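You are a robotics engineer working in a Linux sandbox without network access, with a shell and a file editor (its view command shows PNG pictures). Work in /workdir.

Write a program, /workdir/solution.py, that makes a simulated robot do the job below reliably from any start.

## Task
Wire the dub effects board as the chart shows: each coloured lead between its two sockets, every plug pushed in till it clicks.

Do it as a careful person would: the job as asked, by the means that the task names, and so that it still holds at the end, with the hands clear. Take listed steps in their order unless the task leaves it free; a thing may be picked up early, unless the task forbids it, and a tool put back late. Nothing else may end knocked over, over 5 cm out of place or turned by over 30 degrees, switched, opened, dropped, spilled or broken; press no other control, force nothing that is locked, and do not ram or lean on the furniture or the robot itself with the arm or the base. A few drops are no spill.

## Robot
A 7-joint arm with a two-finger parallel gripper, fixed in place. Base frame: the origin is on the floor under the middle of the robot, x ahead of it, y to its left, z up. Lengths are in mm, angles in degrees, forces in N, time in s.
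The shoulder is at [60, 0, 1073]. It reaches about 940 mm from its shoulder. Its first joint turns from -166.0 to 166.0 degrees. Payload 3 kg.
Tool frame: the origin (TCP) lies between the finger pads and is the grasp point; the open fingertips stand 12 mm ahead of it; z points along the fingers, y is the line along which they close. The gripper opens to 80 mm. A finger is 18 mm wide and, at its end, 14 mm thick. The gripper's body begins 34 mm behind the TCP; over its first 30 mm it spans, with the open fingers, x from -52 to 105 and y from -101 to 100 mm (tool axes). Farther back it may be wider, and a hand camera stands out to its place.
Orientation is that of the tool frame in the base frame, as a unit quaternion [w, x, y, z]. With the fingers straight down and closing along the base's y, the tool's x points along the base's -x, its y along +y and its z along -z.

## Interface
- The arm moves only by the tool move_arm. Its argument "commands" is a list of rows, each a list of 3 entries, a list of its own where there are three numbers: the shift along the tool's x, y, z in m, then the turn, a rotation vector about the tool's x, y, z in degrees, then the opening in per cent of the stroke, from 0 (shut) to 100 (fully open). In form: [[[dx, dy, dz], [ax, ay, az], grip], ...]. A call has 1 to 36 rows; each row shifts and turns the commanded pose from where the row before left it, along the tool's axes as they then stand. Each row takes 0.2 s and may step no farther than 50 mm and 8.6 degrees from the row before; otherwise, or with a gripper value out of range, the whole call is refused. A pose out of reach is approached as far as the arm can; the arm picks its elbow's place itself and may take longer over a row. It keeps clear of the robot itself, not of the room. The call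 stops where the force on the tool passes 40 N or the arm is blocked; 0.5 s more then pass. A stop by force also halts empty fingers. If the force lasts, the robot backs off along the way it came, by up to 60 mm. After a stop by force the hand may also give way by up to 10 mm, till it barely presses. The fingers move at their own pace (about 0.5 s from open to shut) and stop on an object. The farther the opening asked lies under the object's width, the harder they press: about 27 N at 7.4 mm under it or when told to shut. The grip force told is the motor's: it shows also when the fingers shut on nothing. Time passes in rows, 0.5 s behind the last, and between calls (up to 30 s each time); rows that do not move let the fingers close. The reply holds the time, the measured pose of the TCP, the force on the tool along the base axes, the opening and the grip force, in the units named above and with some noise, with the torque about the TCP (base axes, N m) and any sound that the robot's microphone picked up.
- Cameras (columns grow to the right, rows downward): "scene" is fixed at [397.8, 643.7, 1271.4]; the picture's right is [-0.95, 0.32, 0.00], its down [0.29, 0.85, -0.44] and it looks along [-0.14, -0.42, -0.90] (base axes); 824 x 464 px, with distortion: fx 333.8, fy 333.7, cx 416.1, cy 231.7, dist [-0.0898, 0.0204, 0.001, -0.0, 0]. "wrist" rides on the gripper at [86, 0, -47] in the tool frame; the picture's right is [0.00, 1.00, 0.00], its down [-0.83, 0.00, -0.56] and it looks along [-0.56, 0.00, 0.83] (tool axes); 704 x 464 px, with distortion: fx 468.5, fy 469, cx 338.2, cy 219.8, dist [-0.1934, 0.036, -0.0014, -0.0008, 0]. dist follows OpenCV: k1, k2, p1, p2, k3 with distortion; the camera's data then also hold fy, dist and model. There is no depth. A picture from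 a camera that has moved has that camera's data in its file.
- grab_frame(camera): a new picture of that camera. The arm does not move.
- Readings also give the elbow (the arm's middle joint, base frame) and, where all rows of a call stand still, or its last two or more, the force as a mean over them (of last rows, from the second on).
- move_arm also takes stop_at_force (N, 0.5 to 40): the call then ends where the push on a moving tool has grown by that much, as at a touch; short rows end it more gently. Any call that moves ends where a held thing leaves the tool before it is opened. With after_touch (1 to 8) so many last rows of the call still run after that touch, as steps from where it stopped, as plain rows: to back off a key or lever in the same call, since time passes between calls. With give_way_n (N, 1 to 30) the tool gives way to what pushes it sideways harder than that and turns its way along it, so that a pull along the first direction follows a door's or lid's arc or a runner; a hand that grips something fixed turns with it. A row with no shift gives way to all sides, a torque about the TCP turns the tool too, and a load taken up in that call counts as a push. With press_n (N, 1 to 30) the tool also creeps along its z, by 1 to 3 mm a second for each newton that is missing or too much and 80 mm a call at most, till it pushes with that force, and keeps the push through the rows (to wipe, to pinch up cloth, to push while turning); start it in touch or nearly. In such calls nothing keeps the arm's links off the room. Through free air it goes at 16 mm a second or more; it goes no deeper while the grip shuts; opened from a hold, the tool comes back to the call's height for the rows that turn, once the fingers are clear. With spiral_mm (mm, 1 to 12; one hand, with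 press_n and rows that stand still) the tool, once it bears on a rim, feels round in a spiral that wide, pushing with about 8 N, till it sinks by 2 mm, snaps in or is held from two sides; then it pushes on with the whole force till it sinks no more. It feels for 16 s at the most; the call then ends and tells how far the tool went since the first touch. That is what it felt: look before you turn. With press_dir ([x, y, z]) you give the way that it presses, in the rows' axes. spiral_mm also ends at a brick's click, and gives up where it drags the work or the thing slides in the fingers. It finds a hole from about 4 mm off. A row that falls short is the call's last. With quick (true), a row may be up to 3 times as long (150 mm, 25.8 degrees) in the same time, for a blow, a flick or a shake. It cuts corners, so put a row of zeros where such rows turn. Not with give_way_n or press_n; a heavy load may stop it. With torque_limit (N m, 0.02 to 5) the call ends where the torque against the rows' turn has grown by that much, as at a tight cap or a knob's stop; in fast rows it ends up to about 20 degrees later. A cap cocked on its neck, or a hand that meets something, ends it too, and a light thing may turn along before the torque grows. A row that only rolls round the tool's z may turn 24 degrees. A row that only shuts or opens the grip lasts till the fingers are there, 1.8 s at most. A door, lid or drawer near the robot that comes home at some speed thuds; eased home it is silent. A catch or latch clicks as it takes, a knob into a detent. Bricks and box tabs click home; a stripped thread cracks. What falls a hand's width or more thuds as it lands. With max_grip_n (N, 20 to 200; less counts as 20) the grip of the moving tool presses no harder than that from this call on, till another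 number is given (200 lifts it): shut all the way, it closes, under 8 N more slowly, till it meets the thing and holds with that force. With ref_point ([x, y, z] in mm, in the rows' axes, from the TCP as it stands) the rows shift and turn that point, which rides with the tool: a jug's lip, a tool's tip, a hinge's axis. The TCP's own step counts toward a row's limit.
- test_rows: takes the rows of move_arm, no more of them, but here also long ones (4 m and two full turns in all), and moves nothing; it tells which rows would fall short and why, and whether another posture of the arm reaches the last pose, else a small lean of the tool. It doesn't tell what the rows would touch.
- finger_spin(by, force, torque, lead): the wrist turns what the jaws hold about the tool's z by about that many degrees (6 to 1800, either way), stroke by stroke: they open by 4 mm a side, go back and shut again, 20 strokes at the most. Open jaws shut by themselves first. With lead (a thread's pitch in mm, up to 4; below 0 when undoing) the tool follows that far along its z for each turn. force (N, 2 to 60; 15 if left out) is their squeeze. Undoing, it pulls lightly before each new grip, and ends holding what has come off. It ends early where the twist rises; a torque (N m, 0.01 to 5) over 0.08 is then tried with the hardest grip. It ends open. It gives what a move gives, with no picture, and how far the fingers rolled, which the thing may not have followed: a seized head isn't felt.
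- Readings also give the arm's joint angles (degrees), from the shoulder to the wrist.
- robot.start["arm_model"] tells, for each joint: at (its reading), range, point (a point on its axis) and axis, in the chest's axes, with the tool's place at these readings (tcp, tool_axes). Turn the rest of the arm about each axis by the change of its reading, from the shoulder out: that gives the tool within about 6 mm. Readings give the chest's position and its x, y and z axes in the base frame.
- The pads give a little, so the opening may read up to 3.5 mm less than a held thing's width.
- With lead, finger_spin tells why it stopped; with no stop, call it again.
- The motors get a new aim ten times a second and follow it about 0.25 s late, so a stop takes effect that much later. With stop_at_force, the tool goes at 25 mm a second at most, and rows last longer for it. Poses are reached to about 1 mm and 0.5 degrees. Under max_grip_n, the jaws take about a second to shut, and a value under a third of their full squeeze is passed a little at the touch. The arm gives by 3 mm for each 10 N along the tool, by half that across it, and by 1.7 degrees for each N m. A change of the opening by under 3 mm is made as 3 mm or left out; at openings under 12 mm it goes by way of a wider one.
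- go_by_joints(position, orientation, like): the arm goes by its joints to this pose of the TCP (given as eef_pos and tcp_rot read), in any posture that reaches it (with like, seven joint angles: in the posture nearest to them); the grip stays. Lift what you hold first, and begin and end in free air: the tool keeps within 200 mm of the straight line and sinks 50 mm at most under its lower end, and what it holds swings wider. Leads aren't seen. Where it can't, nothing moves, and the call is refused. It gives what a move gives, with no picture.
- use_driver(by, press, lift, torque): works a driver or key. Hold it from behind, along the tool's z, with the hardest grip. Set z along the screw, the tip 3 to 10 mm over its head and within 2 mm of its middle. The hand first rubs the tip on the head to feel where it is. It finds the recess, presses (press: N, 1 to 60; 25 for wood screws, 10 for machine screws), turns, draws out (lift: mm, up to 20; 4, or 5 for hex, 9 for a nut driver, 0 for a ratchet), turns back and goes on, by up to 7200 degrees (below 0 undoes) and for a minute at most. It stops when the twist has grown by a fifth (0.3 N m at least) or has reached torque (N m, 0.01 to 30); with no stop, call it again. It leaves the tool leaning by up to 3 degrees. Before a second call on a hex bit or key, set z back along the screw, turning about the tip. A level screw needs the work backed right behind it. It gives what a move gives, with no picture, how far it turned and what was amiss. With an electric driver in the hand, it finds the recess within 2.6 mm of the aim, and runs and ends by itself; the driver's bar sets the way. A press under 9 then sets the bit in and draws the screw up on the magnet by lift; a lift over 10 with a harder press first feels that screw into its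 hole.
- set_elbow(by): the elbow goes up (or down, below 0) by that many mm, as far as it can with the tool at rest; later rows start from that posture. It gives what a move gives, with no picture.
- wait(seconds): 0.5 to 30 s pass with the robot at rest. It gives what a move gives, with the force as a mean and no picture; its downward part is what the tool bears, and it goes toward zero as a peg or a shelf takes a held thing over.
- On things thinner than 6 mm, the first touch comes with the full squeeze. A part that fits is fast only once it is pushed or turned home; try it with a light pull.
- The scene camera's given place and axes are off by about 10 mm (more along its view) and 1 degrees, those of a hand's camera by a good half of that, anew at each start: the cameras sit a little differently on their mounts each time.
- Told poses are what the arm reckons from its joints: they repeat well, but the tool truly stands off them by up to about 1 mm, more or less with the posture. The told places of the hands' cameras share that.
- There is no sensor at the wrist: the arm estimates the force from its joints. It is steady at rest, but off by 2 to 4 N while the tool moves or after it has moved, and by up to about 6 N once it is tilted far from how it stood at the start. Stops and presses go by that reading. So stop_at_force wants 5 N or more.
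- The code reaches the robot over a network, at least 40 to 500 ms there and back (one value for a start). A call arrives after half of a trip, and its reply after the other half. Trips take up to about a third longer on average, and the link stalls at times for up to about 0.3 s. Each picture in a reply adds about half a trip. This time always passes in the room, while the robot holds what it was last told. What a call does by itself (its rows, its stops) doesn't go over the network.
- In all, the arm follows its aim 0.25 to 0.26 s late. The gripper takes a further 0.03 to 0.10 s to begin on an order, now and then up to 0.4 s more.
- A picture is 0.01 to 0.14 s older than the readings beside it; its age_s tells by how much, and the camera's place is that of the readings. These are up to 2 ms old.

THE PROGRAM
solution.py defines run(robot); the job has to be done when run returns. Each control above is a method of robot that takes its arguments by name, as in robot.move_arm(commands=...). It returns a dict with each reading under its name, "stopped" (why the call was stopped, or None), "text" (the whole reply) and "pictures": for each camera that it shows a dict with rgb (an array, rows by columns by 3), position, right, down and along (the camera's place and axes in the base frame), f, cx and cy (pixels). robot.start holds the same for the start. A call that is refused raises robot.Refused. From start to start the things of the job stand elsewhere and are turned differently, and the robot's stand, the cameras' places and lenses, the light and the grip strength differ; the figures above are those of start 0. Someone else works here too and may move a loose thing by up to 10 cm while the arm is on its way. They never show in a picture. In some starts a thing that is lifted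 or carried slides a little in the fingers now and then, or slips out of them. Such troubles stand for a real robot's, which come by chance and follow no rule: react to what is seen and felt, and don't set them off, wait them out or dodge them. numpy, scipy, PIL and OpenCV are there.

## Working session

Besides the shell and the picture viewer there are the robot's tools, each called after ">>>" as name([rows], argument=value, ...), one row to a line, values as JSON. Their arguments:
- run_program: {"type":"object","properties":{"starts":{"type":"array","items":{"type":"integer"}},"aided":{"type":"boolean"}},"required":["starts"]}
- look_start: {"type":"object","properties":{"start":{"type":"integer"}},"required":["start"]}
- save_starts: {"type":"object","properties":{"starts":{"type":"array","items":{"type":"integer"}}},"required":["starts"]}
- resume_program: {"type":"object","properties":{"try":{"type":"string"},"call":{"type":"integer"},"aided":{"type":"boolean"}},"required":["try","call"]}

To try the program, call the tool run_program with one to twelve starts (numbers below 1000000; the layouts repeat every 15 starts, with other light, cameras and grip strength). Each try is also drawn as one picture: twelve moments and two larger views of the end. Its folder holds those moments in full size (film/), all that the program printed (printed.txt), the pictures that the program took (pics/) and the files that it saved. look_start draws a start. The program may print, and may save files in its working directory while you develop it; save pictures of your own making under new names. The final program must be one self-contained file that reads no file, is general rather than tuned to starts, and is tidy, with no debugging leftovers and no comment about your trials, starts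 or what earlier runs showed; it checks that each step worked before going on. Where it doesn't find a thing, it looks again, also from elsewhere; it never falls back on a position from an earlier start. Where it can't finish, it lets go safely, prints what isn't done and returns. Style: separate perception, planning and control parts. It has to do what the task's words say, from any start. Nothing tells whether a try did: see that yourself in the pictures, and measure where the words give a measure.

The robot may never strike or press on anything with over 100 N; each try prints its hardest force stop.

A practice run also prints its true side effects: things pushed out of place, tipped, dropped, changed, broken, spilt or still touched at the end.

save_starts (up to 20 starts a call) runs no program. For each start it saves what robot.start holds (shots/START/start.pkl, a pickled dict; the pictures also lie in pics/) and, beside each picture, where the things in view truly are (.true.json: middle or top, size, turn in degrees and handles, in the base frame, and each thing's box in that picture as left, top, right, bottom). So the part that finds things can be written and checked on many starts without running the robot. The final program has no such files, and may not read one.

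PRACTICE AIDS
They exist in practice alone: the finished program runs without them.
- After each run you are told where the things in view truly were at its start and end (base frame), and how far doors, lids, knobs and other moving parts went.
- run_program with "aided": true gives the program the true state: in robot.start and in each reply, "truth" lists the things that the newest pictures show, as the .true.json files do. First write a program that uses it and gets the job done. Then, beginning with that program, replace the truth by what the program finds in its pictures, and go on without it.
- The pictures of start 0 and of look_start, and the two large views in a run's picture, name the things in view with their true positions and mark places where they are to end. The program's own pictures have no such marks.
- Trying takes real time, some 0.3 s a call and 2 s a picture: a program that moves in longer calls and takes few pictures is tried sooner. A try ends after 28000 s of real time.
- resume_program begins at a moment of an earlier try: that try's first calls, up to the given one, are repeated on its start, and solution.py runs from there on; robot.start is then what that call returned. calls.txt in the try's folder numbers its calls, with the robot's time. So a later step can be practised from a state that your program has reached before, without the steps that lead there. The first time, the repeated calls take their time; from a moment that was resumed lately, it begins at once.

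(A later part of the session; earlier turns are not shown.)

```bash
cd /workdir && cat src/70_arm.py src/80_hand.py
```

```text
# --------------------------------------------------------------------------- control: the arm

class Setback(Exception):
    """A step didn't work. The job goes on from what the pictures then show."""


TROUBLES = (Setback, ValueError, cv2.error)     # the last two: a fit to a picture that gives it no hold


class Arm:
    """Moves the tool through poses, keeping track of the pose that it was last told to hold."""

    MOST_ROWS = 36

    def __init__(self, robot):
        self.robot = robot
        self.reading = robot.start
        self.aim = self.pose
        self.opening = self.gap
        self.mount, self.table_colour = np.zeros(6), None
        self.heard = ""

    @property
    def pose(self):
        w, x, y, z = self.reading["tcp_rot"]
        return Pose(np.array(self.reading["eef_pos"], float), Rotation.from_quat([x, y, z, w]).as_matrix())

    @property
    def force(self):
        return np.array(self.reading["contact_force"], float)

    @property
    def gap(self):
        return float(self.reading["finger_gap"])

    @property
    def joints(self):
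        return self.reading["joint angles"]

    @property
    def clicks(self):
        return self.heard.count("snap")

    def steps(self, poses, step, swing):
        """The way from the aim through the poses, in steps of `step` mm and `swing` degrees at most."""
        way = [self.aim]
        for goal in poses:
            start = way[-1]
            spin = Rotation.from_matrix(start.axes.T @ goal.axes).as_rotvec()
            count = np.ceil(max(np.linalg.norm(goal.at - start.at) / step, np.degrees(np.linalg.norm(spin)) / swing, 1))
            for part in np.arange(1, count + 1) / count:
                axes = start.axes @ Rotation.from_rotvec(part * spin).as_matrix()
                way.append(Pose(start.at + part * (goal.at - start.at), axes))
        return way[1:]

    def send(self, way, **options):
        """One call along the way; False if something stopped the tool or it fell short."""
        rows = [[(start.local(end.at) / 1000).tolist(),
                 Rotation.from_matrix(start.axes.T @ end.axes).as_rotvec(degrees=True).tolist(),
                 min(self.opening / 0.8, 100.0)] for start, end in zip([self.aim] + way, way)]
        try:
            self.reading = self.robot.move_arm(commands=rows, **options)
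        except self.robot.Refused as refusal:
            raise Setback(f"a move was refused ({refusal})") from refusal
        self.heard += str(self.reading.get("heard") or "")
        give = 8 + 0.5 * np.linalg.norm(self.force)
        there = (not self.reading["stopped"] and "out of reach" not in self.reading["text"]
                 and np.linalg.norm(self.pose.at - way[-1].at) < give)
        self.aim = way[-1] if there else self.pose
        return there

    def move(self, *poses, step=40.0, swing=8.0, **options):
        way = self.steps(poses, step, swing)
        calls = [way[first:first + self.MOST_ROWS] for first in range(0, len(way), self.MOST_ROWS)]
        return all(self.send(call, **options) for call in calls)

    def rise(self, by, **options):
        return self.move(self.aim.shifted(UP * by), **options)

    def glide(self, *poses, step):
        """Go through the poses with a gentle start and stop, so that a hanging lead doesn't swing."""
        fine, way, done = self.steps(poses, 1.0, 7.0 / step), [], 0.0
        while done < len(fine):
            done += min(step, step * (len(way) + 1) / 6, np.sqrt(step / 3 * (len(fine) - done)) + 0.3)
            way.append(fine[int(np.clip(done - 1, 0, len(fine) - 1))])
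        return self.move(*way, step=45.0, swing=8.5)

    def path_to(self, goal, z):
        """Poses that lead up to the height z, across, and down to the goal."""
        start = self.aim.raised_to(z)
        return [start, *turning_path(start, goal.raised_to(z), self.joints[6]), goal]

    def travel(self, goal, z, **options):
        return self.move(*self.path_to(goal, z), goal, **options)

    def rest(self, rows=1, **options):
        return self.send([self.aim] * rows, **options)

    def open_to(self, gap):
        self.opening = gap
        return self.rest()

    def settle(self):
        """In free air: come to rest and count from there, which takes the arm's small lag out."""
        self.rest()
        self.aim = self.pose

    def bear(self, force, most=4.0):
        """One step towards bearing down with this force, or pulling if it is below 0, giving way sideways."""
        sideways = np.clip(SIDE_GIVE * self.force[:2], -1.5, 1.5)
        self.move(self.aim.shifted(np.r_[sideways, np.clip(AXIAL_GIVE * (self.force[2] - force), -most, most)]))

    def centre_elbow(self):
        """In free air: bring an elbow that has drifted to the side back over the line to the tool."""
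        if abs(self.joints[2]) > 27:
            like = [heading(self.aim.at - SHOULDER_AT), 20.0, 0.0, 110.0, 0.0, 55.0, wrist_angle(self.aim)]
            with suppress(self.robot.Refused):
                self.reading = self.robot.go_by_joints(position=self.reading["eef_pos"],
                                                       orientation=self.reading["tcp_rot"], like=like)
                self.aim = self.pose

    def look(self, camera="wrist"):
        picture = self.robot.grab_frame(camera=camera)["pictures"][camera]
        return View(picture, self.mount, self.table_colour) if camera == "wrist" else View(picture)


# ------------------------------------------------------------------- control: handling a plug

FEEL_FORCE, BEND_FORCE, PUSH_FORCE = 9.0, 15.0, 21.0
EASING_DOWN = (20, 16, 13, 10, 7, 4.5, 2.8, 1.6, 0.7, 0)        # heights on the last stretch to a grasp
WIGGLES = ((1.5, 3.0), (2.5, 3.0), (3.0, 5.0))      # roll and pitch, from gentle to firm
# Ways out from under a cord that hangs on the hand: along its pull, away from the camera, and a twist.
ESCAPES = ((0, 75, 0), (20, 0, 0), (35, 20, 0), (20, 50, -30), (0, 40, 60), (60, 0, -30))
# Where a socket may be from where the pin is aimed: towards the camera, and to the side.
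LIKELY_MISSES = ((0, 0), (-1.4, 2.3), (-1.4, -2.3), (2.7, 0), (-2.7, 0), (1.4, 2.3), (1.4, -2.3), (-5.2, 0), (5.2, 0))


class Hand:
    """The steps of handling a plug. Each checks its outcome and raises Setback if it isn't right."""

    def __init__(self, arm, board):
        self.arm, self.board = arm, board

    def z(self, height):
        return self.board.at[2] + height

    def go(self, goal):
        """Travel with an empty hand."""
        if self.arm.aim.at[2] > self.z(FREE_TRAVEL - 20):
            self.arm.centre_elbow()
        if not self.arm.travel(goal, self.z(FREE_TRAVEL)):
            raise Setback("the arm didn't get there")

    def view(self, target, turned, lean, distance):
        """A picture of the target, from the robot's side of it but for `turned` degrees."""
        self.go(view_pose(target, self.board.yaw - 90 + turned, lean, distance))
        return self.arm.look()

    def check_carried(self, arrived=True):
        if not 12.0 < self.arm.gap < 15.3:
            raise Setback("the fingers don't hold just a plug's barrel")
        if not arrived:
            raise Setback("the plug's way was blocked")

    def carry(self, goal, height):
        self.withdraw(self.z(height))
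        self.check_carried(self.arm.travel(goal, self.z(height), step=25))

    def measure_grip(self, colour, expected, spread):
        """The held plug in the tool frame, from pictures at two or, in doubt, three heights."""
        views = [self.arm.look().seen_from(self.arm.pose)]
        for _ in range(2):
            self.withdraw(self.arm.aim.at[2] + 25)
            self.check_carried()
            views.append(self.arm.look().seen_from(self.arm.pose))
            held = held_plug(views, colour, expected, np.array(spread))
            if held.score > 1.08:
                break
        if held.score < 0.6:
            raise Setback("the held plug isn't seen clearly")
        return held

    def hover(self, grasp, height):
        """Go above the grasp with the fingers open for it."""
        self.arm.opening = grasp.opening
        above = grasp.pose.shifted(UP * height)
        if np.linalg.norm((above.at - self.arm.aim.at)[:2]) > 25:
            self.go(above)
        elif not self.arm.travel(above, self.arm.aim.at[2]):
            raise Setback("the arm didn't get there")

    def ease_down(self, grasp):
        """Lower the fingers to the grasp, bending a cord that arches under them; returns the height to aim at."""
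        arm = self.arm
        arm.move(grasp.entry.shifted(25 * UP), step=15)
        arm.move(*[grasp.entry.shifted(UP * height) for height in EASING_DOWN], stop_at_force=7)
        for _ in range(10):
            short, give = arm.pose.at[2] - grasp.entry.at[2], max(arm.pose.at[2] - arm.aim.at[2] - 1.0, 0.0)
            if short < grasp.leeway:
                return max(short, 0.0) + 0.7 - give
            if arm.force[2] > BEND_FORCE - 2:
                break
            arm.bear(BEND_FORCE)
        raise Setback("something is in the fingers' way")

    def pick(self, grasp):
        """Ease the fingers down and round the plug, shut them and lift it off; returns where they shut."""
        arm, height = self.arm, self.ease_down(grasp)
        entry, pose = grasp.entry.shifted(UP * height), grasp.pose.shifted(UP * height)
        if np.linalg.norm(entry.at - pose.at) > 1:
            # The fingertips mustn't drag on the table, nor ride up on a barrel that they shove.
            z = entry.at[2] + (-0.7 if grasp.shove.any() else 1.3)
            across = [each.shifted(UP * (z - each.at[2])) for each in (entry, entry, pose)]
            arm.move(*across, step=3, stop_at_force=10)
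        if np.linalg.norm((arm.pose.at - pose.at)[:2]) > 4 or not arm.move(pose, step=4, stop_at_force=10):
            raise Setback("something is in the fingers' way")
        if not arm.open_to(0.0):
            arm.rise(1.0)
            arm.rest()
        self.check_carried()
        shut_at = arm.pose
        self.check_carried(arm.rise(40, step=15))
        return shut_at

    def swing_upright(self, held, side, height):
        """Turn the plug between the pads by easing its tip against the outer pedal's wall."""
        arm, path = self.arm, pivot_path(self.board, held, side)
        outward = -level(self.board.inward(side))
        self.carry(path[0].shifted(12 * outward + 30 * UP), height)
        self.check_carried(arm.move(path[0].shifted(12 * outward), step=15))
        self.check_carried(arm.move(*path, step=3, swing=3))
        self.check_carried(arm.move(arm.aim.shifted(10 * outward), arm.aim.shifted(10 * outward + 15 * UP), step=8))

    def lay_out(self, side, hanging, *descent):
        """Let the lead hang, then bring the plug over its socket so that the other one lands on the table."""
        arm, board = self.arm, self.board
        self.withdraw(self.z(OVER_LOOPS))
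        here = np.sign(board.local(arm.aim.at)[0])
        if here == side:
            start = arm.aim.raised_to(self.z(FREE_TRAVEL))
            path = [start, *turning_path(start, hanging, arm.joints[6])]
        else:
            start = Pose(board.point(here * 220, WALL_V, LEAD_CLEARS_BOARD), tool_axes(arm.aim.yaw))
            across = Pose(board.point(side * 220, WALL_V, LEAD_CLEARS_BOARD), hanging.axes)
            path = [start, *turning_path(start, across, arm.joints[6]), hanging]
        self.check_carried(arm.glide(*path, step=22))
        self.check_carried(arm.rest(3))
        self.check_carried(arm.glide(*descent, step=15))

    def feed_pin(self, socket, held, yaw):
        """Lower the pin into the socket. If it meets the rim, lift it and try round about."""
        arm = self.arm

        def at(height, ahead=0.0, aside=0.0):
            pose = over_socket(self.board, socket, held, yaw, height)
            return pose.shifted(ahead * level(yaw) + aside * level(yaw + 90))

        self.check_carried(arm.travel(at(45), arm.aim.at[2], step=20))
        self.check_carried(arm.move(at(7), step=8, stop_at_force=10))
        arm.settle()
        for miss in LIKELY_MISSES:
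            if arm.move(at(4, *miss), at(-11, *miss), step=2.5, stop_at_force=7):
                return
            for _ in range(3):      # on the rim's slope, the pin slips in as the hand gives way
                arm.bear(FEEL_FORCE)
                self.check_carried()
                if arm.pose.at[2] < at(-7.5).at[2]:
                    return
            arm.move(at(5, *miss), step=5)
        raise Setback("the pin didn't find the socket")

    def wiggle(self, mouth, roll, pitch):
        """Swing the hand once round a narrow cone that stands on the socket's mouth."""
        aim = self.arm.aim
        cone = [aim.turned(aim.axes[:, 0], roll * sind(phase), mouth).turned(aim.axes[:, 1], pitch * cosd(phase), mouth)
                for phase in range(0, 361, 45)]
        self.arm.move(*cone, aim, swing=2.5)

    def push_home(self, socket, wiggles=WIGGLES):
        """Push the plug down its socket, wiggling it where it binds; True if it clicks."""
        arm, mouth = self.arm, self.board.socket(socket)
        wiggles, clicks, force = list(wiggles), arm.clicks, PUSH_FORCE
        for _ in range(24):
            before = arm.pose.at[2]
            arm.bear(force)
            binds = arm.clicks == clicks and arm.force[2] > force - 5 and arm.pose.at[2] > before - 0.7
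            if arm.pose.at[2] < mouth[2] + FINGER_END + 5 or (binds and not wiggles):
                break
            if binds:
                self.wiggle(mouth, *wiggles.pop(0))
                force += 2.5        # cords under the hand take up some of the push
            if arm.clicks > clicks:     # the click comes a little before the seat
                arm.bear(force)
                arm.bear(force)
                break
        arm.bear(3.0, most=9.0)
        return arm.clicks > clicks

    def grip_standing(self, socket, height, yaw):
        """From just above it, grip a plug that stands in a socket; returns it in the tool frame."""
        arm = self.arm
        arm.open_to(RELEASE_OPENING)
        grip = over_socket(self.board, socket, UPRIGHT, yaw, height - PIN_LENGTH)
        arm.move(grip, step=5, stop_at_force=15)
        if arm.pose.at[2] > grip.at[2] + 7:
            raise Setback("something is in the fingers' way")
        arm.open_to(0.0)
        self.check_carried()
        plug = standing_plug(self.board, socket, height).seen_from(arm.pose)
        return held_as(plug.swing, plug.reach, plug.offset)

    def pull_out(self, socket):
        """Draw the gripped plug straight out of its socket."""
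        arm = self.arm
        for _ in range(16):
            if arm.pose.at[2] > self.board.socket(socket)[2] + 52:
                break
            arm.bear(-PUSH_FORCE)
        self.check_carried(arm.rise(50, step=8))

    def withdraw(self, top):
        """Rise to this height; where a lead hangs on the hand, draw the hand out from under it."""
        arm, pull = self.arm, np.zeros(3)
        for along, back, twist in ESCAPES:
            if arm.aim.at[2] >= top or arm.move(arm.aim.raised_to(top), step=25, stop_at_force=7):
                return
            if arm.opening == 0:
                self.check_carried()
            taut = arm.force
            arm.rise(-12, step=6, stop_at_force=7)
            pull += taut - arm.force
            way = along * level(heading(pull)) - back * level(arm.aim.yaw)
            out = Pose(arm.aim.at + way, tool_axes(arm.aim.yaw + twist))
            if abs(self.board.local(out.at)[0]) > PLATE_HALF_WIDTH + 50:        # here there is room to duck
                out = out.shifted(UP * min(self.z(DUCKED) - out.at[2], 0))
            if above_ground(self.board, out.world(hand_points(arm.opening)), 10.0).min() > 10:
                arm.move(out, step=10, swing=6, stop_at_force=10)
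        arm.move(arm.aim.raised_to(top), step=4)

    def release(self):
        """Let go of a standing plug; returns a close picture of it."""
        self.arm.open_to(RELEASE_OPENING)
        self.arm.rise(70, step=4, stop_at_force=6)
        view = self.arm.look()
        self.withdraw(self.z(FREE_TRAVEL))
        return view

    def put_down(self, place, height):
        """Carry whatever the fingers hold to a place on the table, `height` up or more, and leave it there."""
        arm = self.arm
        arm.move(arm.aim.raised_to(self.z(height)), step=20, stop_at_force=15)
        above = place.shifted(UP * min(arm.aim.at[2] - place.at[2], 75))
        trail = 0.5 * max(arm.aim.at[2] - self.z(FREE_TRAVEL), 0.0)       # so that a hanging lead isn't heaped
        outside = above.shifted(trail * np.sign(self.board.local(place.at)[0]) * self.board.axes[:, 0])
        arm.move(*arm.path_to(outside, arm.aim.at[2])[:-1], above, step=20)
        arm.move(place.shifted(4 * UP), step=3.5, stop_at_force=6)
        arm.open_to(45.0)
        arm.rise(60, step=15)
```

```bash
cd /workdir && cat src/00_head.py src/90_job.py
```

```text
"""Wire a dub effects board with five patch leads, as its chart shows.

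The plugs lie flat and the sockets face up, and the hand is too bulky to make that quarter turn
with one fixed grip. So each plug is taken from above, swung upright between the finger pads by
easing its tip against the side of a pedal or of the mixer, and then pushed home till it clicks.

Parts: shapes, geometry, perception, planning, control, and the job that ties them together.
Lengths are in mm, angles in degrees, forces in N.
"""
from contextlib import suppress
from copy import copy
from dataclasses import dataclass
from itertools import product

import cv2
import numpy as np
from scipy.optimize import least_squares
from scipy.spatial.distance import cdist
from scipy.spatial.transform import Rotation

# ------------------------------------------------------------------------------------- shapes

COLOURS = ("red", "yellow", "green", "white", "blue")

# The board in its own frame: u runs along the pedals' sockets from SAMPLER to ECHO, v from the
# pedals to the mixer, and heights count from the common top of the pedals and the mixer.
SOCKETS = {
    "SAMPLER IN": (-158, 0), "SAMPLER OUT": (-118, 0), "FILTER IN": (-66, 0), "FILTER OUT": (-26, 0),
    "SIREN GATE": (26, 0), "SIREN OUT": (66, 0), "ECHO IN": (118, 0), "ECHO OUT": (158, 0),
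    "CH 1": (-112, 80), "CH 2": (-56, 80), "CH 3": (0, 80), "SEND": (56, 80), "RETURN": (112, 80),
}
DIALS = [(u, 118) for u in (-112, -56, 0, 56, 112)]
PEDAL_U = (-138, -46, 46, 138)
PEDAL_HALF_WIDTH, PEDAL_FRONT, PEDAL_BACK = 39, -97, 19
MIXER_HALF_WIDTH, MIXER_FRONT, MIXER_BACK = 148, 43, 153
PLATE_HALF_WIDTH, PLATE_FRONT, PLATE_BACK, PLATE_TOP = 194, -110, 178, -30
SWITCH_V, SWITCH_RADIUS, SWITCH_HEIGHT = -68, 8, 14
TABLE_TOP = -40
USUAL_TOP_HEIGHT = 770      # where the search for the board begins; the height is then measured
CHART_HALF_WIDTH, CHART_FOOT, CHART_SLOPE = 330, 185, 1.4       # the chart's stand, behind the mixer

# A plug, as radius over the distance from its tip: pin, barrel, boot.
PIN_LENGTH, PIN_RADIUS = 30.0, 3.17
BARREL_RADIUS, BOOT_RADIUS = 7.5, 4.5
PLUG_MIDDLE = 46.0
CORD_RADIUS = 2.4
EASY_SPAN = 220.0       # how far apart a lead's plugs can be without its cord pulling

# The robot: the hand camera's nominal place and line of sight, and the hand, in the tool frame.
CAMERA_AT = np.array([86.0, 0.0, -47.0])
CAMERA_LOOKS = np.array([-0.562, 0.0, 0.827])
GRIP_POINT = np.array([0.0, 0.0, 5.7])      # where a plug's axis crosses the pads
FINGER_HALF_WIDTH, FINGER_THICKNESS, FINGER_END = 9.0, 14.0, 12.0
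HAND_FACES = ((-31, 31, 101, -34), (-52, -28, 20, -38), (74, 105, 14, -38))     # x from, x to, half y, z
RELEASE_OPENING = 24.0
SHOULDER_AT = np.array([60.0, 0.0, 1073.0])
ARM_LENGTH, WRIST_OFFSET, HAND_LENGTH = 705.0, 88.0, 210.0      # shoulder to wrist, to the tool's axis, to the TCP
WRIST_MIDDLE, WRIST_PLAY = -45.0, 152.0
AXIAL_GIVE, SIDE_GIVE = 0.4, 0.25       # how far the arm yields to a newton

UP = np.array([0.0, 0.0, 1.0])


# ------------------------------------------------------------------------------------ the job

# Views, as (u, v, turned, lean, distance), that fix the board and the hand camera's mount.
SURVEY_VIEWS = ((0, 40, 0, -28, 230), (-60, 40, 55, 0, 260), (0, 40, 0, 14, 260), (60, 40, -55, 0, 260))
# Places (u, v) round which lost leads are looked for.
SEARCH_PLACES = ((-330, 0), (330, 0), (0, 20), (-520, 0), (520, 0), (-400, 160), (400, 160), (0, -130))
# How far (swing, reach, offset) a held plug tends to be from what is expected of it.
SPREAD_PICKED, SPREAD_SWUNG = (5, 2, 1.5), (2.2, 2.2, 1.5)
SPREAD_CARRIED, SPREAD_UPSET = (2.5, 1.4, 0.8), (6, 3, 2)
TRIES_PER_LEAD, ROUNDS = 8, 4


def side_of(socket):
    return 1 if SOCKETS[socket][0] > 0 else -1


class Job:
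    """Keeps track of which plugs are home, and chooses the next step from that and from what it sees."""

    def __init__(self, robot):
        self.arm = Arm(robot)
        self.board = self.hand = None
        self.wiring = {}
        self.home = set()           # sockets whose plug has clicked
        self.loose = {}             # socket: how far above home a plug stands that hasn't
        self.last_seen = {}         # colour: where a free plug of it was
        self.views, self.others = [], []    # the last look round, and the other plugs that it showed
        self.picked_yaw = 0.0       # how the plug that was last picked up lay
        self.failed_grasps, self.failed_pushes = [], {socket: [] for socket in SOCKETS}

    # ---- finding things

    def find_board(self):
        """Fix the board's pose and the hand camera's mount, starting from the scene camera's picture."""
        arm = self.arm
        arm.opening = 80.0
        for attempt in range(4):
            board, fit = spot_board(arm.look("scene"), USUAL_TOP_HEIGHT)
            if fit < 0.3:
                arm.move(arm.aim.turned(UP, 25, SHOULDER_AT).raised_to(USUAL_TOP_HEIGHT + LEAD_LANDS))
                continue
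            views = [Hand(arm, board).view(board.point(0, 20), 15 * attempt, -15, 350)]
            board, _ = spot_board(views[0], USUAL_TOP_HEIGHT, board)
            for u, v, turned, lean, distance in SURVEY_VIEWS:
                pose = view_pose(board.point(u, v), board.yaw - 90 + turned, lean, distance + 20 * attempt)
                arm.move(pose, pose)
                views.append(arm.look())
            board, mount, good_views = calibrate(views, board)
            if good_views >= 3:
                self.board, self.hand = board, Hand(arm, board)
                arm.mount, arm.table_colour = mount, table_colour(views, board)
                return
        raise Setback("the board wasn't found")

    def find_wiring(self):
        """Read the chart until two pictures agree."""
        readings = []
        for u, distance in product((0, 50, -50, 130, -130), (400, 440)):
            wiring = read_chart(self.hand.view(self.board.point(u, 330, 80), 0, 32, distance))
            if wiring and wiring in readings:
                self.wiring = wiring
                return
            readings.append(wiring)
        raise Setback("the chart couldn't be read")

    def standing(self, but=None):
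        return [standing_plug(self.board, socket, self.loose.get(socket, 0.0))
                for socket in self.home | set(self.loose) if socket != but]

    def free_plugs(self, views, colour):
        """The plugs of a colour that the views show outside the sockets, likeliest first."""
        taken = np.array([plug.middle for plug in self.standing()]).reshape(-1, 3)

        def possible(points):
            apart = np.linalg.norm(points[..., None, :2] - taken[:, :2], axis=-1).min(axis=-1, initial=np.inf)
            return (above_ground(self.board, points, 4.0 * (len(views) == 1)) > BARREL_RADIUS - 3) & (apart > 11)

        count = 2 - sum(socket in self.home or socket in self.loose for socket in self.wiring[colour])
        plugs = find_plugs(views, colour, self.board.table_z, possible) if count else []
        for plug in plugs:      # what seems to float may be a chance match of two cords
            plug.score -= 0.12 * ramp(above_ground(self.board, plug.at(PLUG_BALLS[:, 0])).min(), 8, 20)
        return [plug for plug in best_first(plugs) if plug.score > 0.6][:count]

    def find_leads(self):
        """Note where each lead lies."""
        views = [self.hand.view(self.board.point(side * 350, 0, TABLE_TOP), -10 * side, -12, 390) for side in (-1, 1)]
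        for colour in COLOURS:
            plugs = [plug for view in views for plug in self.free_plugs([view], colour)]
            if plugs:
                self.last_seen[colour] = max(plugs, key=lambda plug: plug.score).middle

    def look_round(self, colour, place, turned):
        """Two pictures of a place; returns the colour's plugs there and notes all the others."""
        place = np.array([place[0], place[1], self.board.table_z])
        self.arm.opening = 80.0
        self.views = [self.hand.view(place, turned + half, -8, 340) for half in (-35, 35)]
        found = {each: self.free_plugs(self.views, each) for each in COLOURS}
        self.others = self.standing() + [plug for each in COLOURS if each != colour for plug in found[each]]
        return [fit_edges(self.views, colour, plug)[0] for plug in found[colour]]

    def choose_plug(self, colour, anchor, attempt):
        """A free plug of the colour that can be grasped, with its grasp; None if there is none."""
        places = [self.last_seen[colour]] if colour in self.last_seen else []
        if anchor:
            u, v = SOCKETS[anchor]
            places += [self.board.point(u + along, v + across) for along, across in
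                       ((170 * side_of(anchor), 0), (0, 0), (-170 * side_of(anchor), 0), (0, -150))]
        else:
            places += [self.board.point(u, v) for u, v in SEARCH_PLACES]
        for place in places:
            plugs = self.look_round(colour, place, (0, -20, 20)[attempt % 3])
            options = []
            for plug in plugs:
                others = self.others + [other for other in plugs if other is not plug]
                grasp = plan_grasp(self.board, plug, others, self.views, self.failed_grasps)
                if grasp and plug.score > 0.72 - 0.015 * attempt:
                    options.append((grasp.cost + 10 * (1 - plug.score), len(options), plug, grasp, others))
            if options:
                _, _, plug, grasp, self.others = min(options)
                return plug, grasp
            if anchor and any(plug.score > 0.75 for plug in plugs):
                break
        return None

    # ---- handling one plug

    def pick_up(self, colour, plug, grasp):
        """Check from close by that the plug is still there, then take it; returns it in the tool frame."""
        hand, arm = self.hand, self.arm

        def seen_again(height):
            hand.hover(grasp, height)
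            view = arm.look()
            found = plug_again(view, colour, plug)
            if found is None or np.linalg.norm(found.middle - plug.middle) > 9:
                raise Setback("the plug isn't where it was seen")
            return view, found

        self.last_seen[colour] = plug.middle
        try:
            close_view, _ = seen_again(110)
            plug = fit_edges(self.views + [close_view], colour, plug)[0]
            grasp = plan_grasp(self.board, plug, self.others, [close_view], self.failed_grasps) or grasp
            _, plug = seen_again(35)
            grasp = plan_grasp(self.board, plug, self.others, [close_view], self.failed_grasps) or grasp
            arm.aim = arm.pose
            arm.opening, self.picked_yaw = grasp.opening, grasp.pose.yaw
            taken = plug.seen_from(hand.pick(grasp).shifted(-grasp.shove))
        except Setback:
            self.failed_grasps.append(grasp)
            raise
        return hand.measure_grip(colour, taken, SPREAD_PICKED)

    def stand_upright(self, colour, held, side, height):
        """Swing the plug until it points along the fingers."""
        for _ in range(3):
            if not sits_well(held):
                raise Setback("the plug sits badly in the fingers")
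            if held.swing < NEARLY_UPRIGHT:
                return held
            self.hand.swing_upright(held, side, height)
            held, height = self.hand.measure_grip(colour, when_swung(held), SPREAD_SWUNG), 0
        raise Setback("the plug doesn't stay upright")

    def push_yaw(self, socket, held, side, turned=0.0):
        wanted = self.board.inward(side) + turned
        yaw = plan_push(self.board, socket, held, self.standing(but=socket), wanted, self.failed_pushes[socket])
        if yaw is None:
            raise Setback("the hand has no room at the socket")
        return yaw

    def insert(self, colour, socket, held, side):
        """Bring the upright plug over the socket, look at it once more, push it home and let go."""
        hand, spread = self.hand, SPREAD_CARRIED
        for _ in range(3):
            hand.carry(over_socket(self.board, socket, held, self.push_yaw(socket, held, side), 75), OVER_LOOPS)
            held = self.stand_upright(colour, hand.measure_grip(colour, held, spread), side, OVER_LOOPS)
            yaw, spread = self.push_yaw(socket, held, side), SPREAD_UPSET
            try:
                hand.carry(over_socket(self.board, socket, held, yaw, 80), OVER_LOOPS)
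                hand.feed_pin(socket, held, yaw)
            except Setback:
                hand.check_carried(self.arm.rise(60, step=8))
            else:
                if hand.push_home(socket):
                    return self.let_go_in(colour, socket)
                height = max(self.arm.pose.world(held.tip)[2] - standing_plug(self.board, socket).tip[2], 0.0)
                if height < PIN_LENGTH - 12:        # deep enough to stand while the fingers take a better hold
                    self.loose[socket] = height
                    held = hand.grip_standing(socket, height + 3, yaw)
                    if hand.push_home(socket):
                        return self.let_go_in(colour, socket)
                self.pull_out(socket)
            self.failed_pushes[socket].append(yaw)
        raise Setback("the plug didn't go in")

    def let_go_in(self, colour, socket):
        self.home.add(socket)
        self.loose.pop(socket, None)
        self.judge([self.hand.release()], colour, socket)

    def judge(self, views, colour, socket):
        """Bring the record of a socket in line with the pictures; returns the height of its plug."""
        height = height_in_socket(views, self.board, socket, colour)
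        if height is not None and socket not in self.home:
            self.loose[socket] = height
        elif height is None and looks_empty(views, self.board, socket):
            self.home.discard(socket)
            self.loose.pop(socket, None)
        return height

    def grip_in(self, socket, height, turned=0.0):
        """Go to the plug that stands in a socket and grip it; returns it in the tool frame."""
        yaw = self.push_yaw(socket, UPRIGHT, side_of(socket), turned)
        self.arm.opening = RELEASE_OPENING
        self.hand.go(over_socket(self.board, socket, UPRIGHT, yaw, height + 50))
        try:
            return self.hand.grip_standing(socket, height, yaw)
        except Setback:
            self.failed_pushes[socket].append(yaw)
            raise

    def pull_out(self, socket):
        self.hand.pull_out(socket)
        self.home.discard(socket)
        self.loose.pop(socket, None)

    def press_in(self, colour, socket):
        """Push home a plug that stands in its socket without having clicked; failing that, put it in afresh."""
        held = self.grip_in(socket, self.loose[socket])
        if self.hand.push_home(socket):
            return self.let_go_in(colour, socket)
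        self.pull_out(socket)
        self.insert(colour, socket, held, side_of(socket))

    def anchor_lead(self, colour, held, lies, attempt, farther=0.0):
        """Lay the lead out and put its first plug in."""
        socket, side = plan_anchor(self.wiring[colour], lies)
        path = lay_out_path(self.board, socket, side, farther, (0, -40, 30)[attempt % 3])
        self.hand.lay_out(side, *path)
        self.failed_grasps = []
        self.last_seen[colour] = path[0].at - side * farther * self.board.axes[:, 0]
        self.insert(colour, socket, held, side)

    def lay_out_afresh(self, colour, anchor, attempt):
        """Pull the first plug out again and lay the lead out farther off, turned so that it bends another way."""
        held = self.grip_in(anchor, 0.0, turned=45.0 * side_of(anchor))
        self.pull_out(anchor)
        self.hand.check_carried(self.arm.move(self.arm.aim.raised_to(self.hand.z(LEAD_HANGS)), stop_at_force=12))
        self.anchor_lead(colour, held, side_of(anchor), attempt, farther=90.0)

    def anchor_of(self, colour):
        return next((socket for socket in self.wiring[colour] if socket in self.home), None)

    def side_for(self, point, anchor):
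        """The side of the board at which to handle a plug that is now at this point."""
        u = self.board.local(point)[0]
        return side_of(anchor) if anchor and abs(u) < WALL_U else np.sign(u)

    def next_step(self, colour, attempt):
        """Put one more plug of the lead in."""
        sockets, anchor = self.wiring[colour], self.anchor_of(colour)
        for socket in sockets:
            if socket in self.loose:
                return self.press_in(colour, socket)
        choice = None if anchor and len(self.failed_grasps) >= 4 else self.choose_plug(colour, anchor, attempt)
        if choice is None and anchor is None:
            raise Setback("no plug of the lead can be grasped")
        if choice is None:
            return self.lay_out_afresh(colour, anchor, attempt)
        side = self.side_for(choice[0].middle, anchor)
        on_board = abs(self.board.local(choice[0].middle)[0]) < WALL_U
        held = self.pick_up(colour, *choice)
        if on_board and not anchor:
            raise Setback("the lead lies on the board")
        held = self.stand_upright(colour, held, side, OVER_LOOPS if on_board else LOW_CARRY)
        if anchor:
            self.insert(colour, next(socket for socket in sockets if socket != anchor), held, side)
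        else:
            self.anchor_lead(colour, held, side, attempt)

    def recover(self, colour):
        """After a setback: put down what the fingers hold, rise, and see what the sockets hold."""
        arm, anchor = self.arm, self.anchor_of(colour)
        on_board = abs(self.board.local(arm.pose.at)[0]) < WALL_U
        if arm.opening == 0 and arm.gap > (11 if on_board else 4.5):      # on the table, a pin or a boot will do
            side = self.side_for(arm.pose.at, anchor)
            place = plan_resting_place(self.board, arm.pose, self.picked_yaw, side, anchor, self.others, self.views)
            self.hand.put_down(place, 0 if not on_board else OVER_LOOPS if anchor else LEAD_HANGS)
            self.last_seen[colour] = place.at
        elif arm.opening == 0:
            self.last_seen[colour] = arm.pose.at
            arm.open_to(RELEASE_OPENING)
        self.hand.withdraw(self.hand.z(FREE_TRAVEL))
        if on_board or "pop" in arm.heard:
            self.inspect()

    # ---- the whole

    def inspect(self):
        """Look at all the sockets from three sides; returns those whose clicked plug seems to stand proud."""
        self.arm.opening, self.arm.heard = 80.0, ""
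        views = [self.hand.view(self.board.point(60 * side, 40), -50 * side, 10, 350) for side in (-1, 0, 1)]
        proud = []
        for colour in COLOURS:
            for socket in self.wiring[colour]:
                height = self.judge(views, colour, socket)
                if socket in self.home and height is not None and height > 3.7:
                    proud.append((colour, socket))
        return proud

    def make_sure(self, colour, socket):
        """Look closer at a plug that seems to have lifted since it clicked, and push it back if it has."""
        views = [self.hand.view(self.board.socket(socket), turned, 10, 270) for turned in (-60, -20, 20, 60)]
        height = height_in_socket(views, self.board, socket, colour)
        if height is not None and height > 3.2:
            self.grip_in(socket, height)
            self.hand.push_home(socket, wiggles=())
            self.let_go_in(colour, socket)

    def unfinished(self):
        return [colour for colour in COLOURS if not self.wiring or not self.home.issuperset(self.wiring[colour])]

    def attempt(self, colour, step, *details):
        """Take a step with a lead; after a setback, get ready for the next."""
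        try:
            step(colour, *details)
        except TROUBLES as trouble:
            print(f"{colour} lead: {trouble}; going on from there")
            with suppress(*TROUBLES):
                self.recover(colour)

    def wire(self, colour):
        self.failed_grasps = []
        for attempt in range(TRIES_PER_LEAD):
            if colour in self.unfinished():
                self.attempt(colour, self.next_step, attempt)

    def do(self):
        self.find_board()
        self.find_wiring()
        self.find_leads()
        lying = {colour: self.board.local(place)[0] for colour, place in self.last_seen.items()}
        order = plan_order(self.wiring, lying)
        for _ in range(ROUNDS):
            for colour in order:
                self.wire(colour)
            proud = self.inspect()
            for colour, socket in proud:
                self.attempt(colour, self.make_sure, socket)
            if proud:
                self.inspect()
            if not self.unfinished():
                return

    def stand_clear(self):
        if self.arm.opening == 0:
            self.arm.open_to(RELEASE_OPENING)
        if self.hand:
            self.hand.withdraw(self.hand.z(LEAD_LANDS))


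def run(robot):
    job = Job(robot)
    try:
        job.do()
    except TROUBLES as trouble:
        print(f"Stopped: {trouble}")
    with suppress(Setback):
        job.stand_clear()
    left = job.unfinished()
    print(f"Not done: the {', '.join(left)} lead" if left else "All five leads are wired.")
```

```bash
cd /workdir && cat src/60_plan.py
```

```text
# ----------------------------------------------------------------------------------- planning

# Heights of the TCP over the board's top.
DUCKED, LOW_CARRY, OVER_LOOPS, FREE_TRAVEL = 28, 80, 140, 210
LEAD_LANDS, LEAD_HANGS, LEAD_CLEARS_BOARD = 255, 345, 430
OVER_CORDS = 2 * CORD_RADIUS + 0.3      # of the fingertips over the ground

# The board's solid parts: u from, u to, v from, v to, top.
BLOCKS = ([(-PLATE_HALF_WIDTH, PLATE_HALF_WIDTH, PLATE_FRONT, PLATE_BACK, PLATE_TOP),
           (-MIXER_HALF_WIDTH, MIXER_HALF_WIDTH, MIXER_FRONT, MIXER_BACK, 0)]
          + [(u - PEDAL_HALF_WIDTH, u + PEDAL_HALF_WIDTH, PEDAL_FRONT, PEDAL_BACK, 0) for u in PEDAL_U]
          + [(u - SWITCH_RADIUS, u + SWITCH_RADIUS, SWITCH_V - SWITCH_RADIUS, SWITCH_V + SWITCH_RADIUS, SWITCH_HEIGHT)
             for u in PEDAL_U])
# A plug as a row of balls: distance from the tip, radius.
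PLUG_BALLS = np.array([(s, PIN_RADIUS) for s in (3, 9, 15, 21, 27)] + [(s, BARREL_RADIUS) for s in (35, 42, 50, 58)]
                      + [(s, BOOT_RADIUS) for s in (67, 73)])


def above_ground(board, points, margin=0.0):
    """How high points are over the table, the board and the chart, each grown sideways by `margin`."""
    u, v, height = np.moveaxis(board.local(points), -1, 0)
    ground = TABLE_TOP + np.maximum(v - CHART_FOOT, 0) * CHART_SLOPE * (np.abs(u) < CHART_HALF_WIDTH)
    for left, right, front, back, top in BLOCKS:
        within = (u > left - margin) & (u < right + margin) & (v > front - margin) & (v < back + margin)
        ground = np.where(within, np.maximum(ground, top), ground)
    return height - ground


def from_plugs(plugs, points):
    """The least distance between the plugs and the points, with all that is straight above these."""
    if not plugs:
        return np.inf
    balls = np.concatenate([plug.at(PLUG_BALLS[:, 0]) for plug in plugs])
    apart = np.hypot(cdist(points[:, :2], balls[:, :2]), np.maximum(points[:, 2:] - balls[:, 2], 0))
    return float(np.min(apart - np.tile(PLUG_BALLS[:, 1], len(plugs))))


def clutter(views, points):
    """The share of the points at which every view shows a lead."""
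    shown = [np.max([view.unwarp(lead_mask(view, colour), points) for colour in COLOURS], axis=0) for view in views]
    return float(np.mean(np.min(shown, axis=0))) if views else 0.0


def face(xs, ys, z):
    return np.array([(x, y, z) for x in xs for y in ys], float)


def finger_ends(opening):
    """Points of the fingers' end faces in the tool frame."""
    ys = np.linspace(opening / 2, opening / 2 + FINGER_THICKNESS, 5)
    return face(np.linspace(-FINGER_HALF_WIDTH, FINGER_HALF_WIDTH, 5), np.r_[ys, -ys], FINGER_END)


def footprint(opening):
    """Points close together, in the tool frame, at which a cord would get under a finger or into the grip."""
    ys = np.linspace(BARREL_RADIUS + 3.5, opening / 2 + FINGER_THICKNESS + 1.5, 12)
    return face(np.linspace(-1, 1, 12) * (FINGER_HALF_WIDTH + 1.5), np.r_[ys, -ys], FINGER_END - CORD_RADIUS)


def hand_points(opening):
    """Points all over the side of the hand that faces the work, in the tool frame."""
    flanks = [face((-FINGER_HALF_WIDTH, 0, FINGER_HALF_WIDTH), np.array([-1, 1]) * (opening / 2 + 16 - z / 4), z)
              for z in (4, -4, -12, -20, -28)]
    body = [face(np.linspace(x0, x1, int((x1 - x0) / 7) + 2), np.linspace(-half, half, int(half / 3.5) + 2), z)
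            for x0, x1, half, z in HAND_FACES]
    return np.concatenate([finger_ends(opening)] + flanks + body)


def wrist_angle(pose):
    """About where the last joint stands at this pose."""
    return WRIST_MIDDLE + wrap(heading(pose.at - SHOULDER_AT) + 180.0 - pose.yaw - WRIST_MIDDLE)


def overreach(pose):
    """By how much the arm would be stretched too far at this pose."""
    x, y, z = pose.local(SHOULDER_AT)
    return max(0.0, np.hypot(np.hypot(x, y) - WRIST_OFFSET, z + HAND_LENGTH) - ARM_LENGTH)


def strain(pose):
    """The degrees by which the last joint would be too near its stop, plus the overreach."""
    return max(0.0, abs(wrist_angle(pose) - WRIST_MIDDLE) - WRIST_PLAY) + overreach(pose)


def drawn_into_reach(pose):
    return pose.shifted(overreach(pose) * level(heading(SHOULDER_AT - pose.at)))


def leant_into_reach(pose):
    return min((Pose(pose.at, tool_axes(pose.yaw, pose.lean + more)) for more in (0, 7, -7, 14, -14)), key=overreach)


def turning_path(start, goal, wrist):
    """Poses along a straight line that turn the way the last joint, now at `wrist`, has room to."""
    now = wrist + wrap(wrist_angle(start) - wrist)
    spin = now - wrist_angle(goal) + wrap(heading(goal.at - SHOULDER_AT) - heading(start.at - SHOULDER_AT))
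    return [Pose(start.at + part * (goal.at - start.at),
                 tool_axes(start.yaw + part * spin, start.lean + part * (goal.lean - start.lean)))
            for part in np.linspace(0, 1, int(abs(spin) // 60) + 2)[1:]]


def view_pose(target, yaw, lean, distance):
    """The tool's pose at which its camera looks at the target from this distance."""
    axes = tool_axes(yaw, lean)
    return drawn_into_reach(Pose(target - axes @ (CAMERA_AT + distance * CAMERA_LOOKS), axes))


@dataclass
class Grasp:
    """The fingers come down at `entry`, go across to `pose`, moving the plug by `shove`, and shut there.

    They still hold well if something stops them up to `leeway` above that.
    """
    entry: Pose
    pose: Pose
    shove: np.ndarray
    opening: float
    leeway: float
    cost: float = 0.0

    def likeness(self, other):
        """Up to 1 where the fingers of both grasps come down at the same places."""
        mine, theirs = (grasp.entry.world(face([0], np.array([-1, 1]) * (grasp.opening + FINGER_THICKNESS) / 2, 0))
                        for grasp in (self, other))
        return float(np.mean(np.exp(-(cdist(mine, theirs).min(axis=1) / 12) ** 2)))


def lift_needed(board, hand, floor, *poses):
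    """By how much the hand must be raised on its way through these poses, to keep its tips `floor` up."""
    way = np.linspace(poses[0].world(hand), poses[-1].world(hand), 2 * len(poses) - 1)
    return max(np.max(np.where(hand[:, 2] < FINGER_END, 2.5, floor) - above_ground(board, way, 2.0)), 0.5)


def plan_grasp(board, plug, others, views=(), failed=()):
    """The best grasp across the barrel with the camera on the pin's side; None if there's no room.

    Where something lies close beside the barrel, the fingers come down askew and turn the plug as
    they shut, or elsewhere along it and push the thing aside, or higher and shove the plug clear.
    If it lies on a cord, they stop short of that.
    """
    dip = float(np.degrees(np.arcsin(-plug.axis[2])))
    skews = sorted(range(-48, 49, 8), key=abs) if dip < 65 else range(-180, 180, 20)
    slides = (0, 12, 24, 36, 48, 60, 72, -12, -24, -36) if abs(dip) < 30 else (0,)
    shoves = (0, -12, 12, -24, 24) if abs(dip) < 30 else (0,)
    others = [other for other in others if np.linalg.norm(other.middle - plug.middle) < 200]
    best = None
    for shove, skew, station, spare, floor in product(shoves, skews, (52, 55, 49), (13, 7), (0.2, OVER_CORDS)):
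        slant = abs(skew) * (dip < 65)
        opening = (2 * BARREL_RADIUS + 2 * FINGER_HALF_WIDTH * sind(slant)) / cosd(slant) + spare
        over = Pose(plug.at(station), tool_axes(heading(plug.axis) + skew, max(min(dip + 5, 0), -35)))
        over = leant_into_reach(over) if overreach(over) else over
        pose = over.shifted(shove * over.axes[:, 1])
        awkward = (abs(skew) / 90 + slant / 11 + max(slant - 24, 0) / 10 + abs(station - 52 + slant / 16) / 6
                   + 0.5 * (spare < 10) + floor / 12 + 2 * (shove != 0) + abs(shove) / 12 + strain(pose) / 3)
        if best and awkward > best.cost:
            continue
        hand = hand_points(opening)
        lift = lift_needed(board, hand, floor, pose)
        if lift > (7.0 if floor == OVER_CORDS else 8.5):
            continue
        body_room = from_plugs(others, pose.world(hand[hand[:, 2] < -25]) + UP * lift)
        for slide in (0,) if shove else slides:
            entry = over.shifted(slide * level(heading(plug.axis)))
            entry_lift = lift_needed(board, hand, floor, entry, pose)
            grasp = Grasp(entry.shifted(UP * entry_lift), pose.shifted(UP * lift), pose.at - over.at,
                          opening, max(7 - entry_lift, 3.0))
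            room = min(body_room, from_plugs(others, grasp.entry.world(hand)))
            if room < -0.5 or entry_lift > (15.5 if shove else lift + 0.1):
                continue
            cords = clutter(views, grasp.entry.world(footprint(opening)))
            grasp.cost = (awkward + max(lift - 5.5, 0) + (slide != 0) + abs(slide) / 25 + 1.5 * max(3 - room, 0)
                          + (4 * ramp(cords, 0.005, 0.05) + 12 * cords) * (0.15 if floor == OVER_CORDS else 1.0)
                          + 4 * sum(map(grasp.likeness, failed)))
            if best is None or grasp.cost < best.cost:
                best = grasp
    return best


UPRIGHT = held_as(0.0, 52.0, 0.0)       # a plug in the middle of the pads, along the fingers
NEARLY_UPRIGHT = 14.0                   # the swing up to which a lean of the hand makes up for it


def when_swung(held):
    """How a held plug is likely to sit once it is swung upright: it creeps away from the camera."""
    part, spare = sind(held.swing), held.reach - UPRIGHT.reach
    return held_as(4.2 - 0.85 * np.clip(spare, -6, 6) * part, held.reach + (1.4 - held.offset) * part,
                   held.offset + (0.16 * spare - 0.25 * held.offset - 6.2) * part)


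def sits_well(held):
    """Whether the held plug lies well enough between the pads to be pushed, or to be swung first."""
    if held.swing < NEARLY_UPRIGHT:
        return 39 < held.reach < 64 and held.swing > -20 and -9.5 < held.offset < 8
    swung = when_swung(held)
    return 45 < held.reach < 61.5 and 43 < swung.reach < 60 and held.swing < 110 and -9.5 < swung.offset < 8


# A held plug is swung upright along this course. Each step gives its swing in the tool and the
# tool's lean; together they set how steeply the plug points at the wall.
PIVOT_SWINGS = (-4, 8, 25, 40, 60, 75, 100)
PIVOT_LEANS = (-20, -10, 0, 10, 20, 25, 25)
WALL_U, WALL_V, WALL_DEPTH = PEDAL_U[-1] + PEDAL_HALF_WIDTH, -35.0, 7.0


def pivot_path(board, held, side):
    """Poses that keep the held plug's tip on the outer pedal's wall while the hand goes over it."""
    inward, grip = level(board.inward(side)), held.at(held.reach)
    ball = board.point(side * WALL_U, WALL_V, -WALL_DEPTH) - inward * (PIN_RADIUS - 1)
    poses = []
    for swing in np.linspace(held.swing, PIVOT_SWINGS[0], int(held.swing // 8) + 3):
        lean = np.interp(swing, PIVOT_SWINGS, PIVOT_LEANS)
        axes = tool_axes(board.inward(side), lean)
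        axis = axes @ [sind(swing), 0, cosd(swing)]
        poses.append(Pose(ball - axis * (held.reach - PIN_RADIUS) - axes @ grip, axes))
    return poses


def over_socket(board, socket, held, yaw, height):
    """The tool's pose at which the held plug stands upright with its tip `height` over the socket."""
    axes = tool_axes(yaw, held.swing)
    return Pose(board.socket(socket) + UP * height - axes @ held.tip, axes)


def plan_push(board, socket, held, standing, wanted, failed=()):
    """A yaw near the wanted one at which the hand has room to push the held plug home; None if there is none."""
    hand, options = hand_points(RELEASE_OPENING), []
    for twist in range(-165, 181, 15):
        yaw = wanted + twist
        pose = over_socket(board, socket, held, yaw, -PIN_LENGTH)
        points = pose.world(hand)
        room = min(from_plugs(standing, points), above_ground(board, points, 2.0).min() - 2)
        cost = (abs(twist) / 45 + max(2 - room, 0) + strain(pose) / 3
                + 0.7 * sum(abs(wrap(yaw - before)) < 25 for before in failed))
        if room > -2:
            options.append((cost, yaw))
    return min(options)[1] if options else None


def plan_anchor(sockets, lies):
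    """Which socket to take first, and the side to which the rest of the lead is then laid out."""
    return min(product(sockets, (-1, 1)), key=lambda choice: 40 * (choice[1] != lies)
               + 4 * max(0, 50 - choice[1] * SOCKETS[choice[0]][0]) - 0.1 * choice[1] * SOCKETS[choice[0]][0])


def plan_order(wiring, lying):
    """The leads, given the u at which each lies, in the order in which to wire them.

    Those next to the board come first, but none whose first plug another lead would be laid out over.
    """
    anchors = {colour: plan_anchor(wiring[colour], np.sign(u)) for colour, u in lying.items()}

    def in_way_of(colour, other):
        (u, v), (other_u, other_v) = SOCKETS[anchors[colour][0]], SOCKETS[anchors[other][0]]
        return v == other_v and (u - other_u) * anchors[other][1] > 0

    order = []
    while len(order) < len(lying):
        left = [colour for colour in lying if colour not in order]
        free = [colour for colour in left if not any(in_way_of(colour, other) for other in left)]
        order.append(min(free or left, key=lambda colour: abs(lying[colour])))
    return order + [colour for colour in COLOURS if colour not in order]


def lay_out_path(board, socket, side, farther, aside):
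    """Poses from one at which the lead hangs free, by one at which its other plug lands, to the socket."""
    u, v = SOCKETS[socket]
    out, across = max(side * u + 140, 265) + farther, 0.3 * v + aside
    return [drawn_into_reach(Pose(board.point(*place), tool_axes(board.inward(side)))) for place in
            ((side * (out + 25), across, LEAD_HANGS), (side * out, across, LEAD_LANDS), (u, v, OVER_LOOPS))]


def plan_resting_place(board, now, picked_yaw, side, anchor, others, views):
    """A pose near the present one at which to put a plug down on free table.

    A cord loops if it is twisted and slack, so the plug is turned back and drawn away from the anchor.
    """
    hand, options = hand_points(45.0), []
    for u, v, yaw in product(range(240, 420, 25), range(-50, 111, 20), (picked_yaw, now.yaw, board.yaw - 90)):
        pose = Pose(board.point(side * u, v, TABLE_TOP + FINGER_END), tool_axes(yaw))
        patch = pose.world(face(np.arange(-30, 56, 8), np.arange(-32, 33, 8), FINGER_END - CORD_RADIUS))
        stretch = 0 if anchor is None else np.linalg.norm(pose.at - board.socket(anchor)) - EASY_SPAN
        cost = (np.linalg.norm((pose.at - now.at)[:2]) / 100 + abs(wrap(yaw - picked_yaw)) / 60
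                + max(stretch / 10, -stretch / 30) + strain(pose)
                + max(20 - from_plugs(others, patch), 0) / 5 + max(12 - from_plugs(others, pose.world(hand)), 0) / 3
                + 20 * np.mean(above_ground(board, patch, 8.0) < 0) + 30 * clutter(views, patch))
        options.append((cost, len(options), pose))
    return min(options)[2]
```

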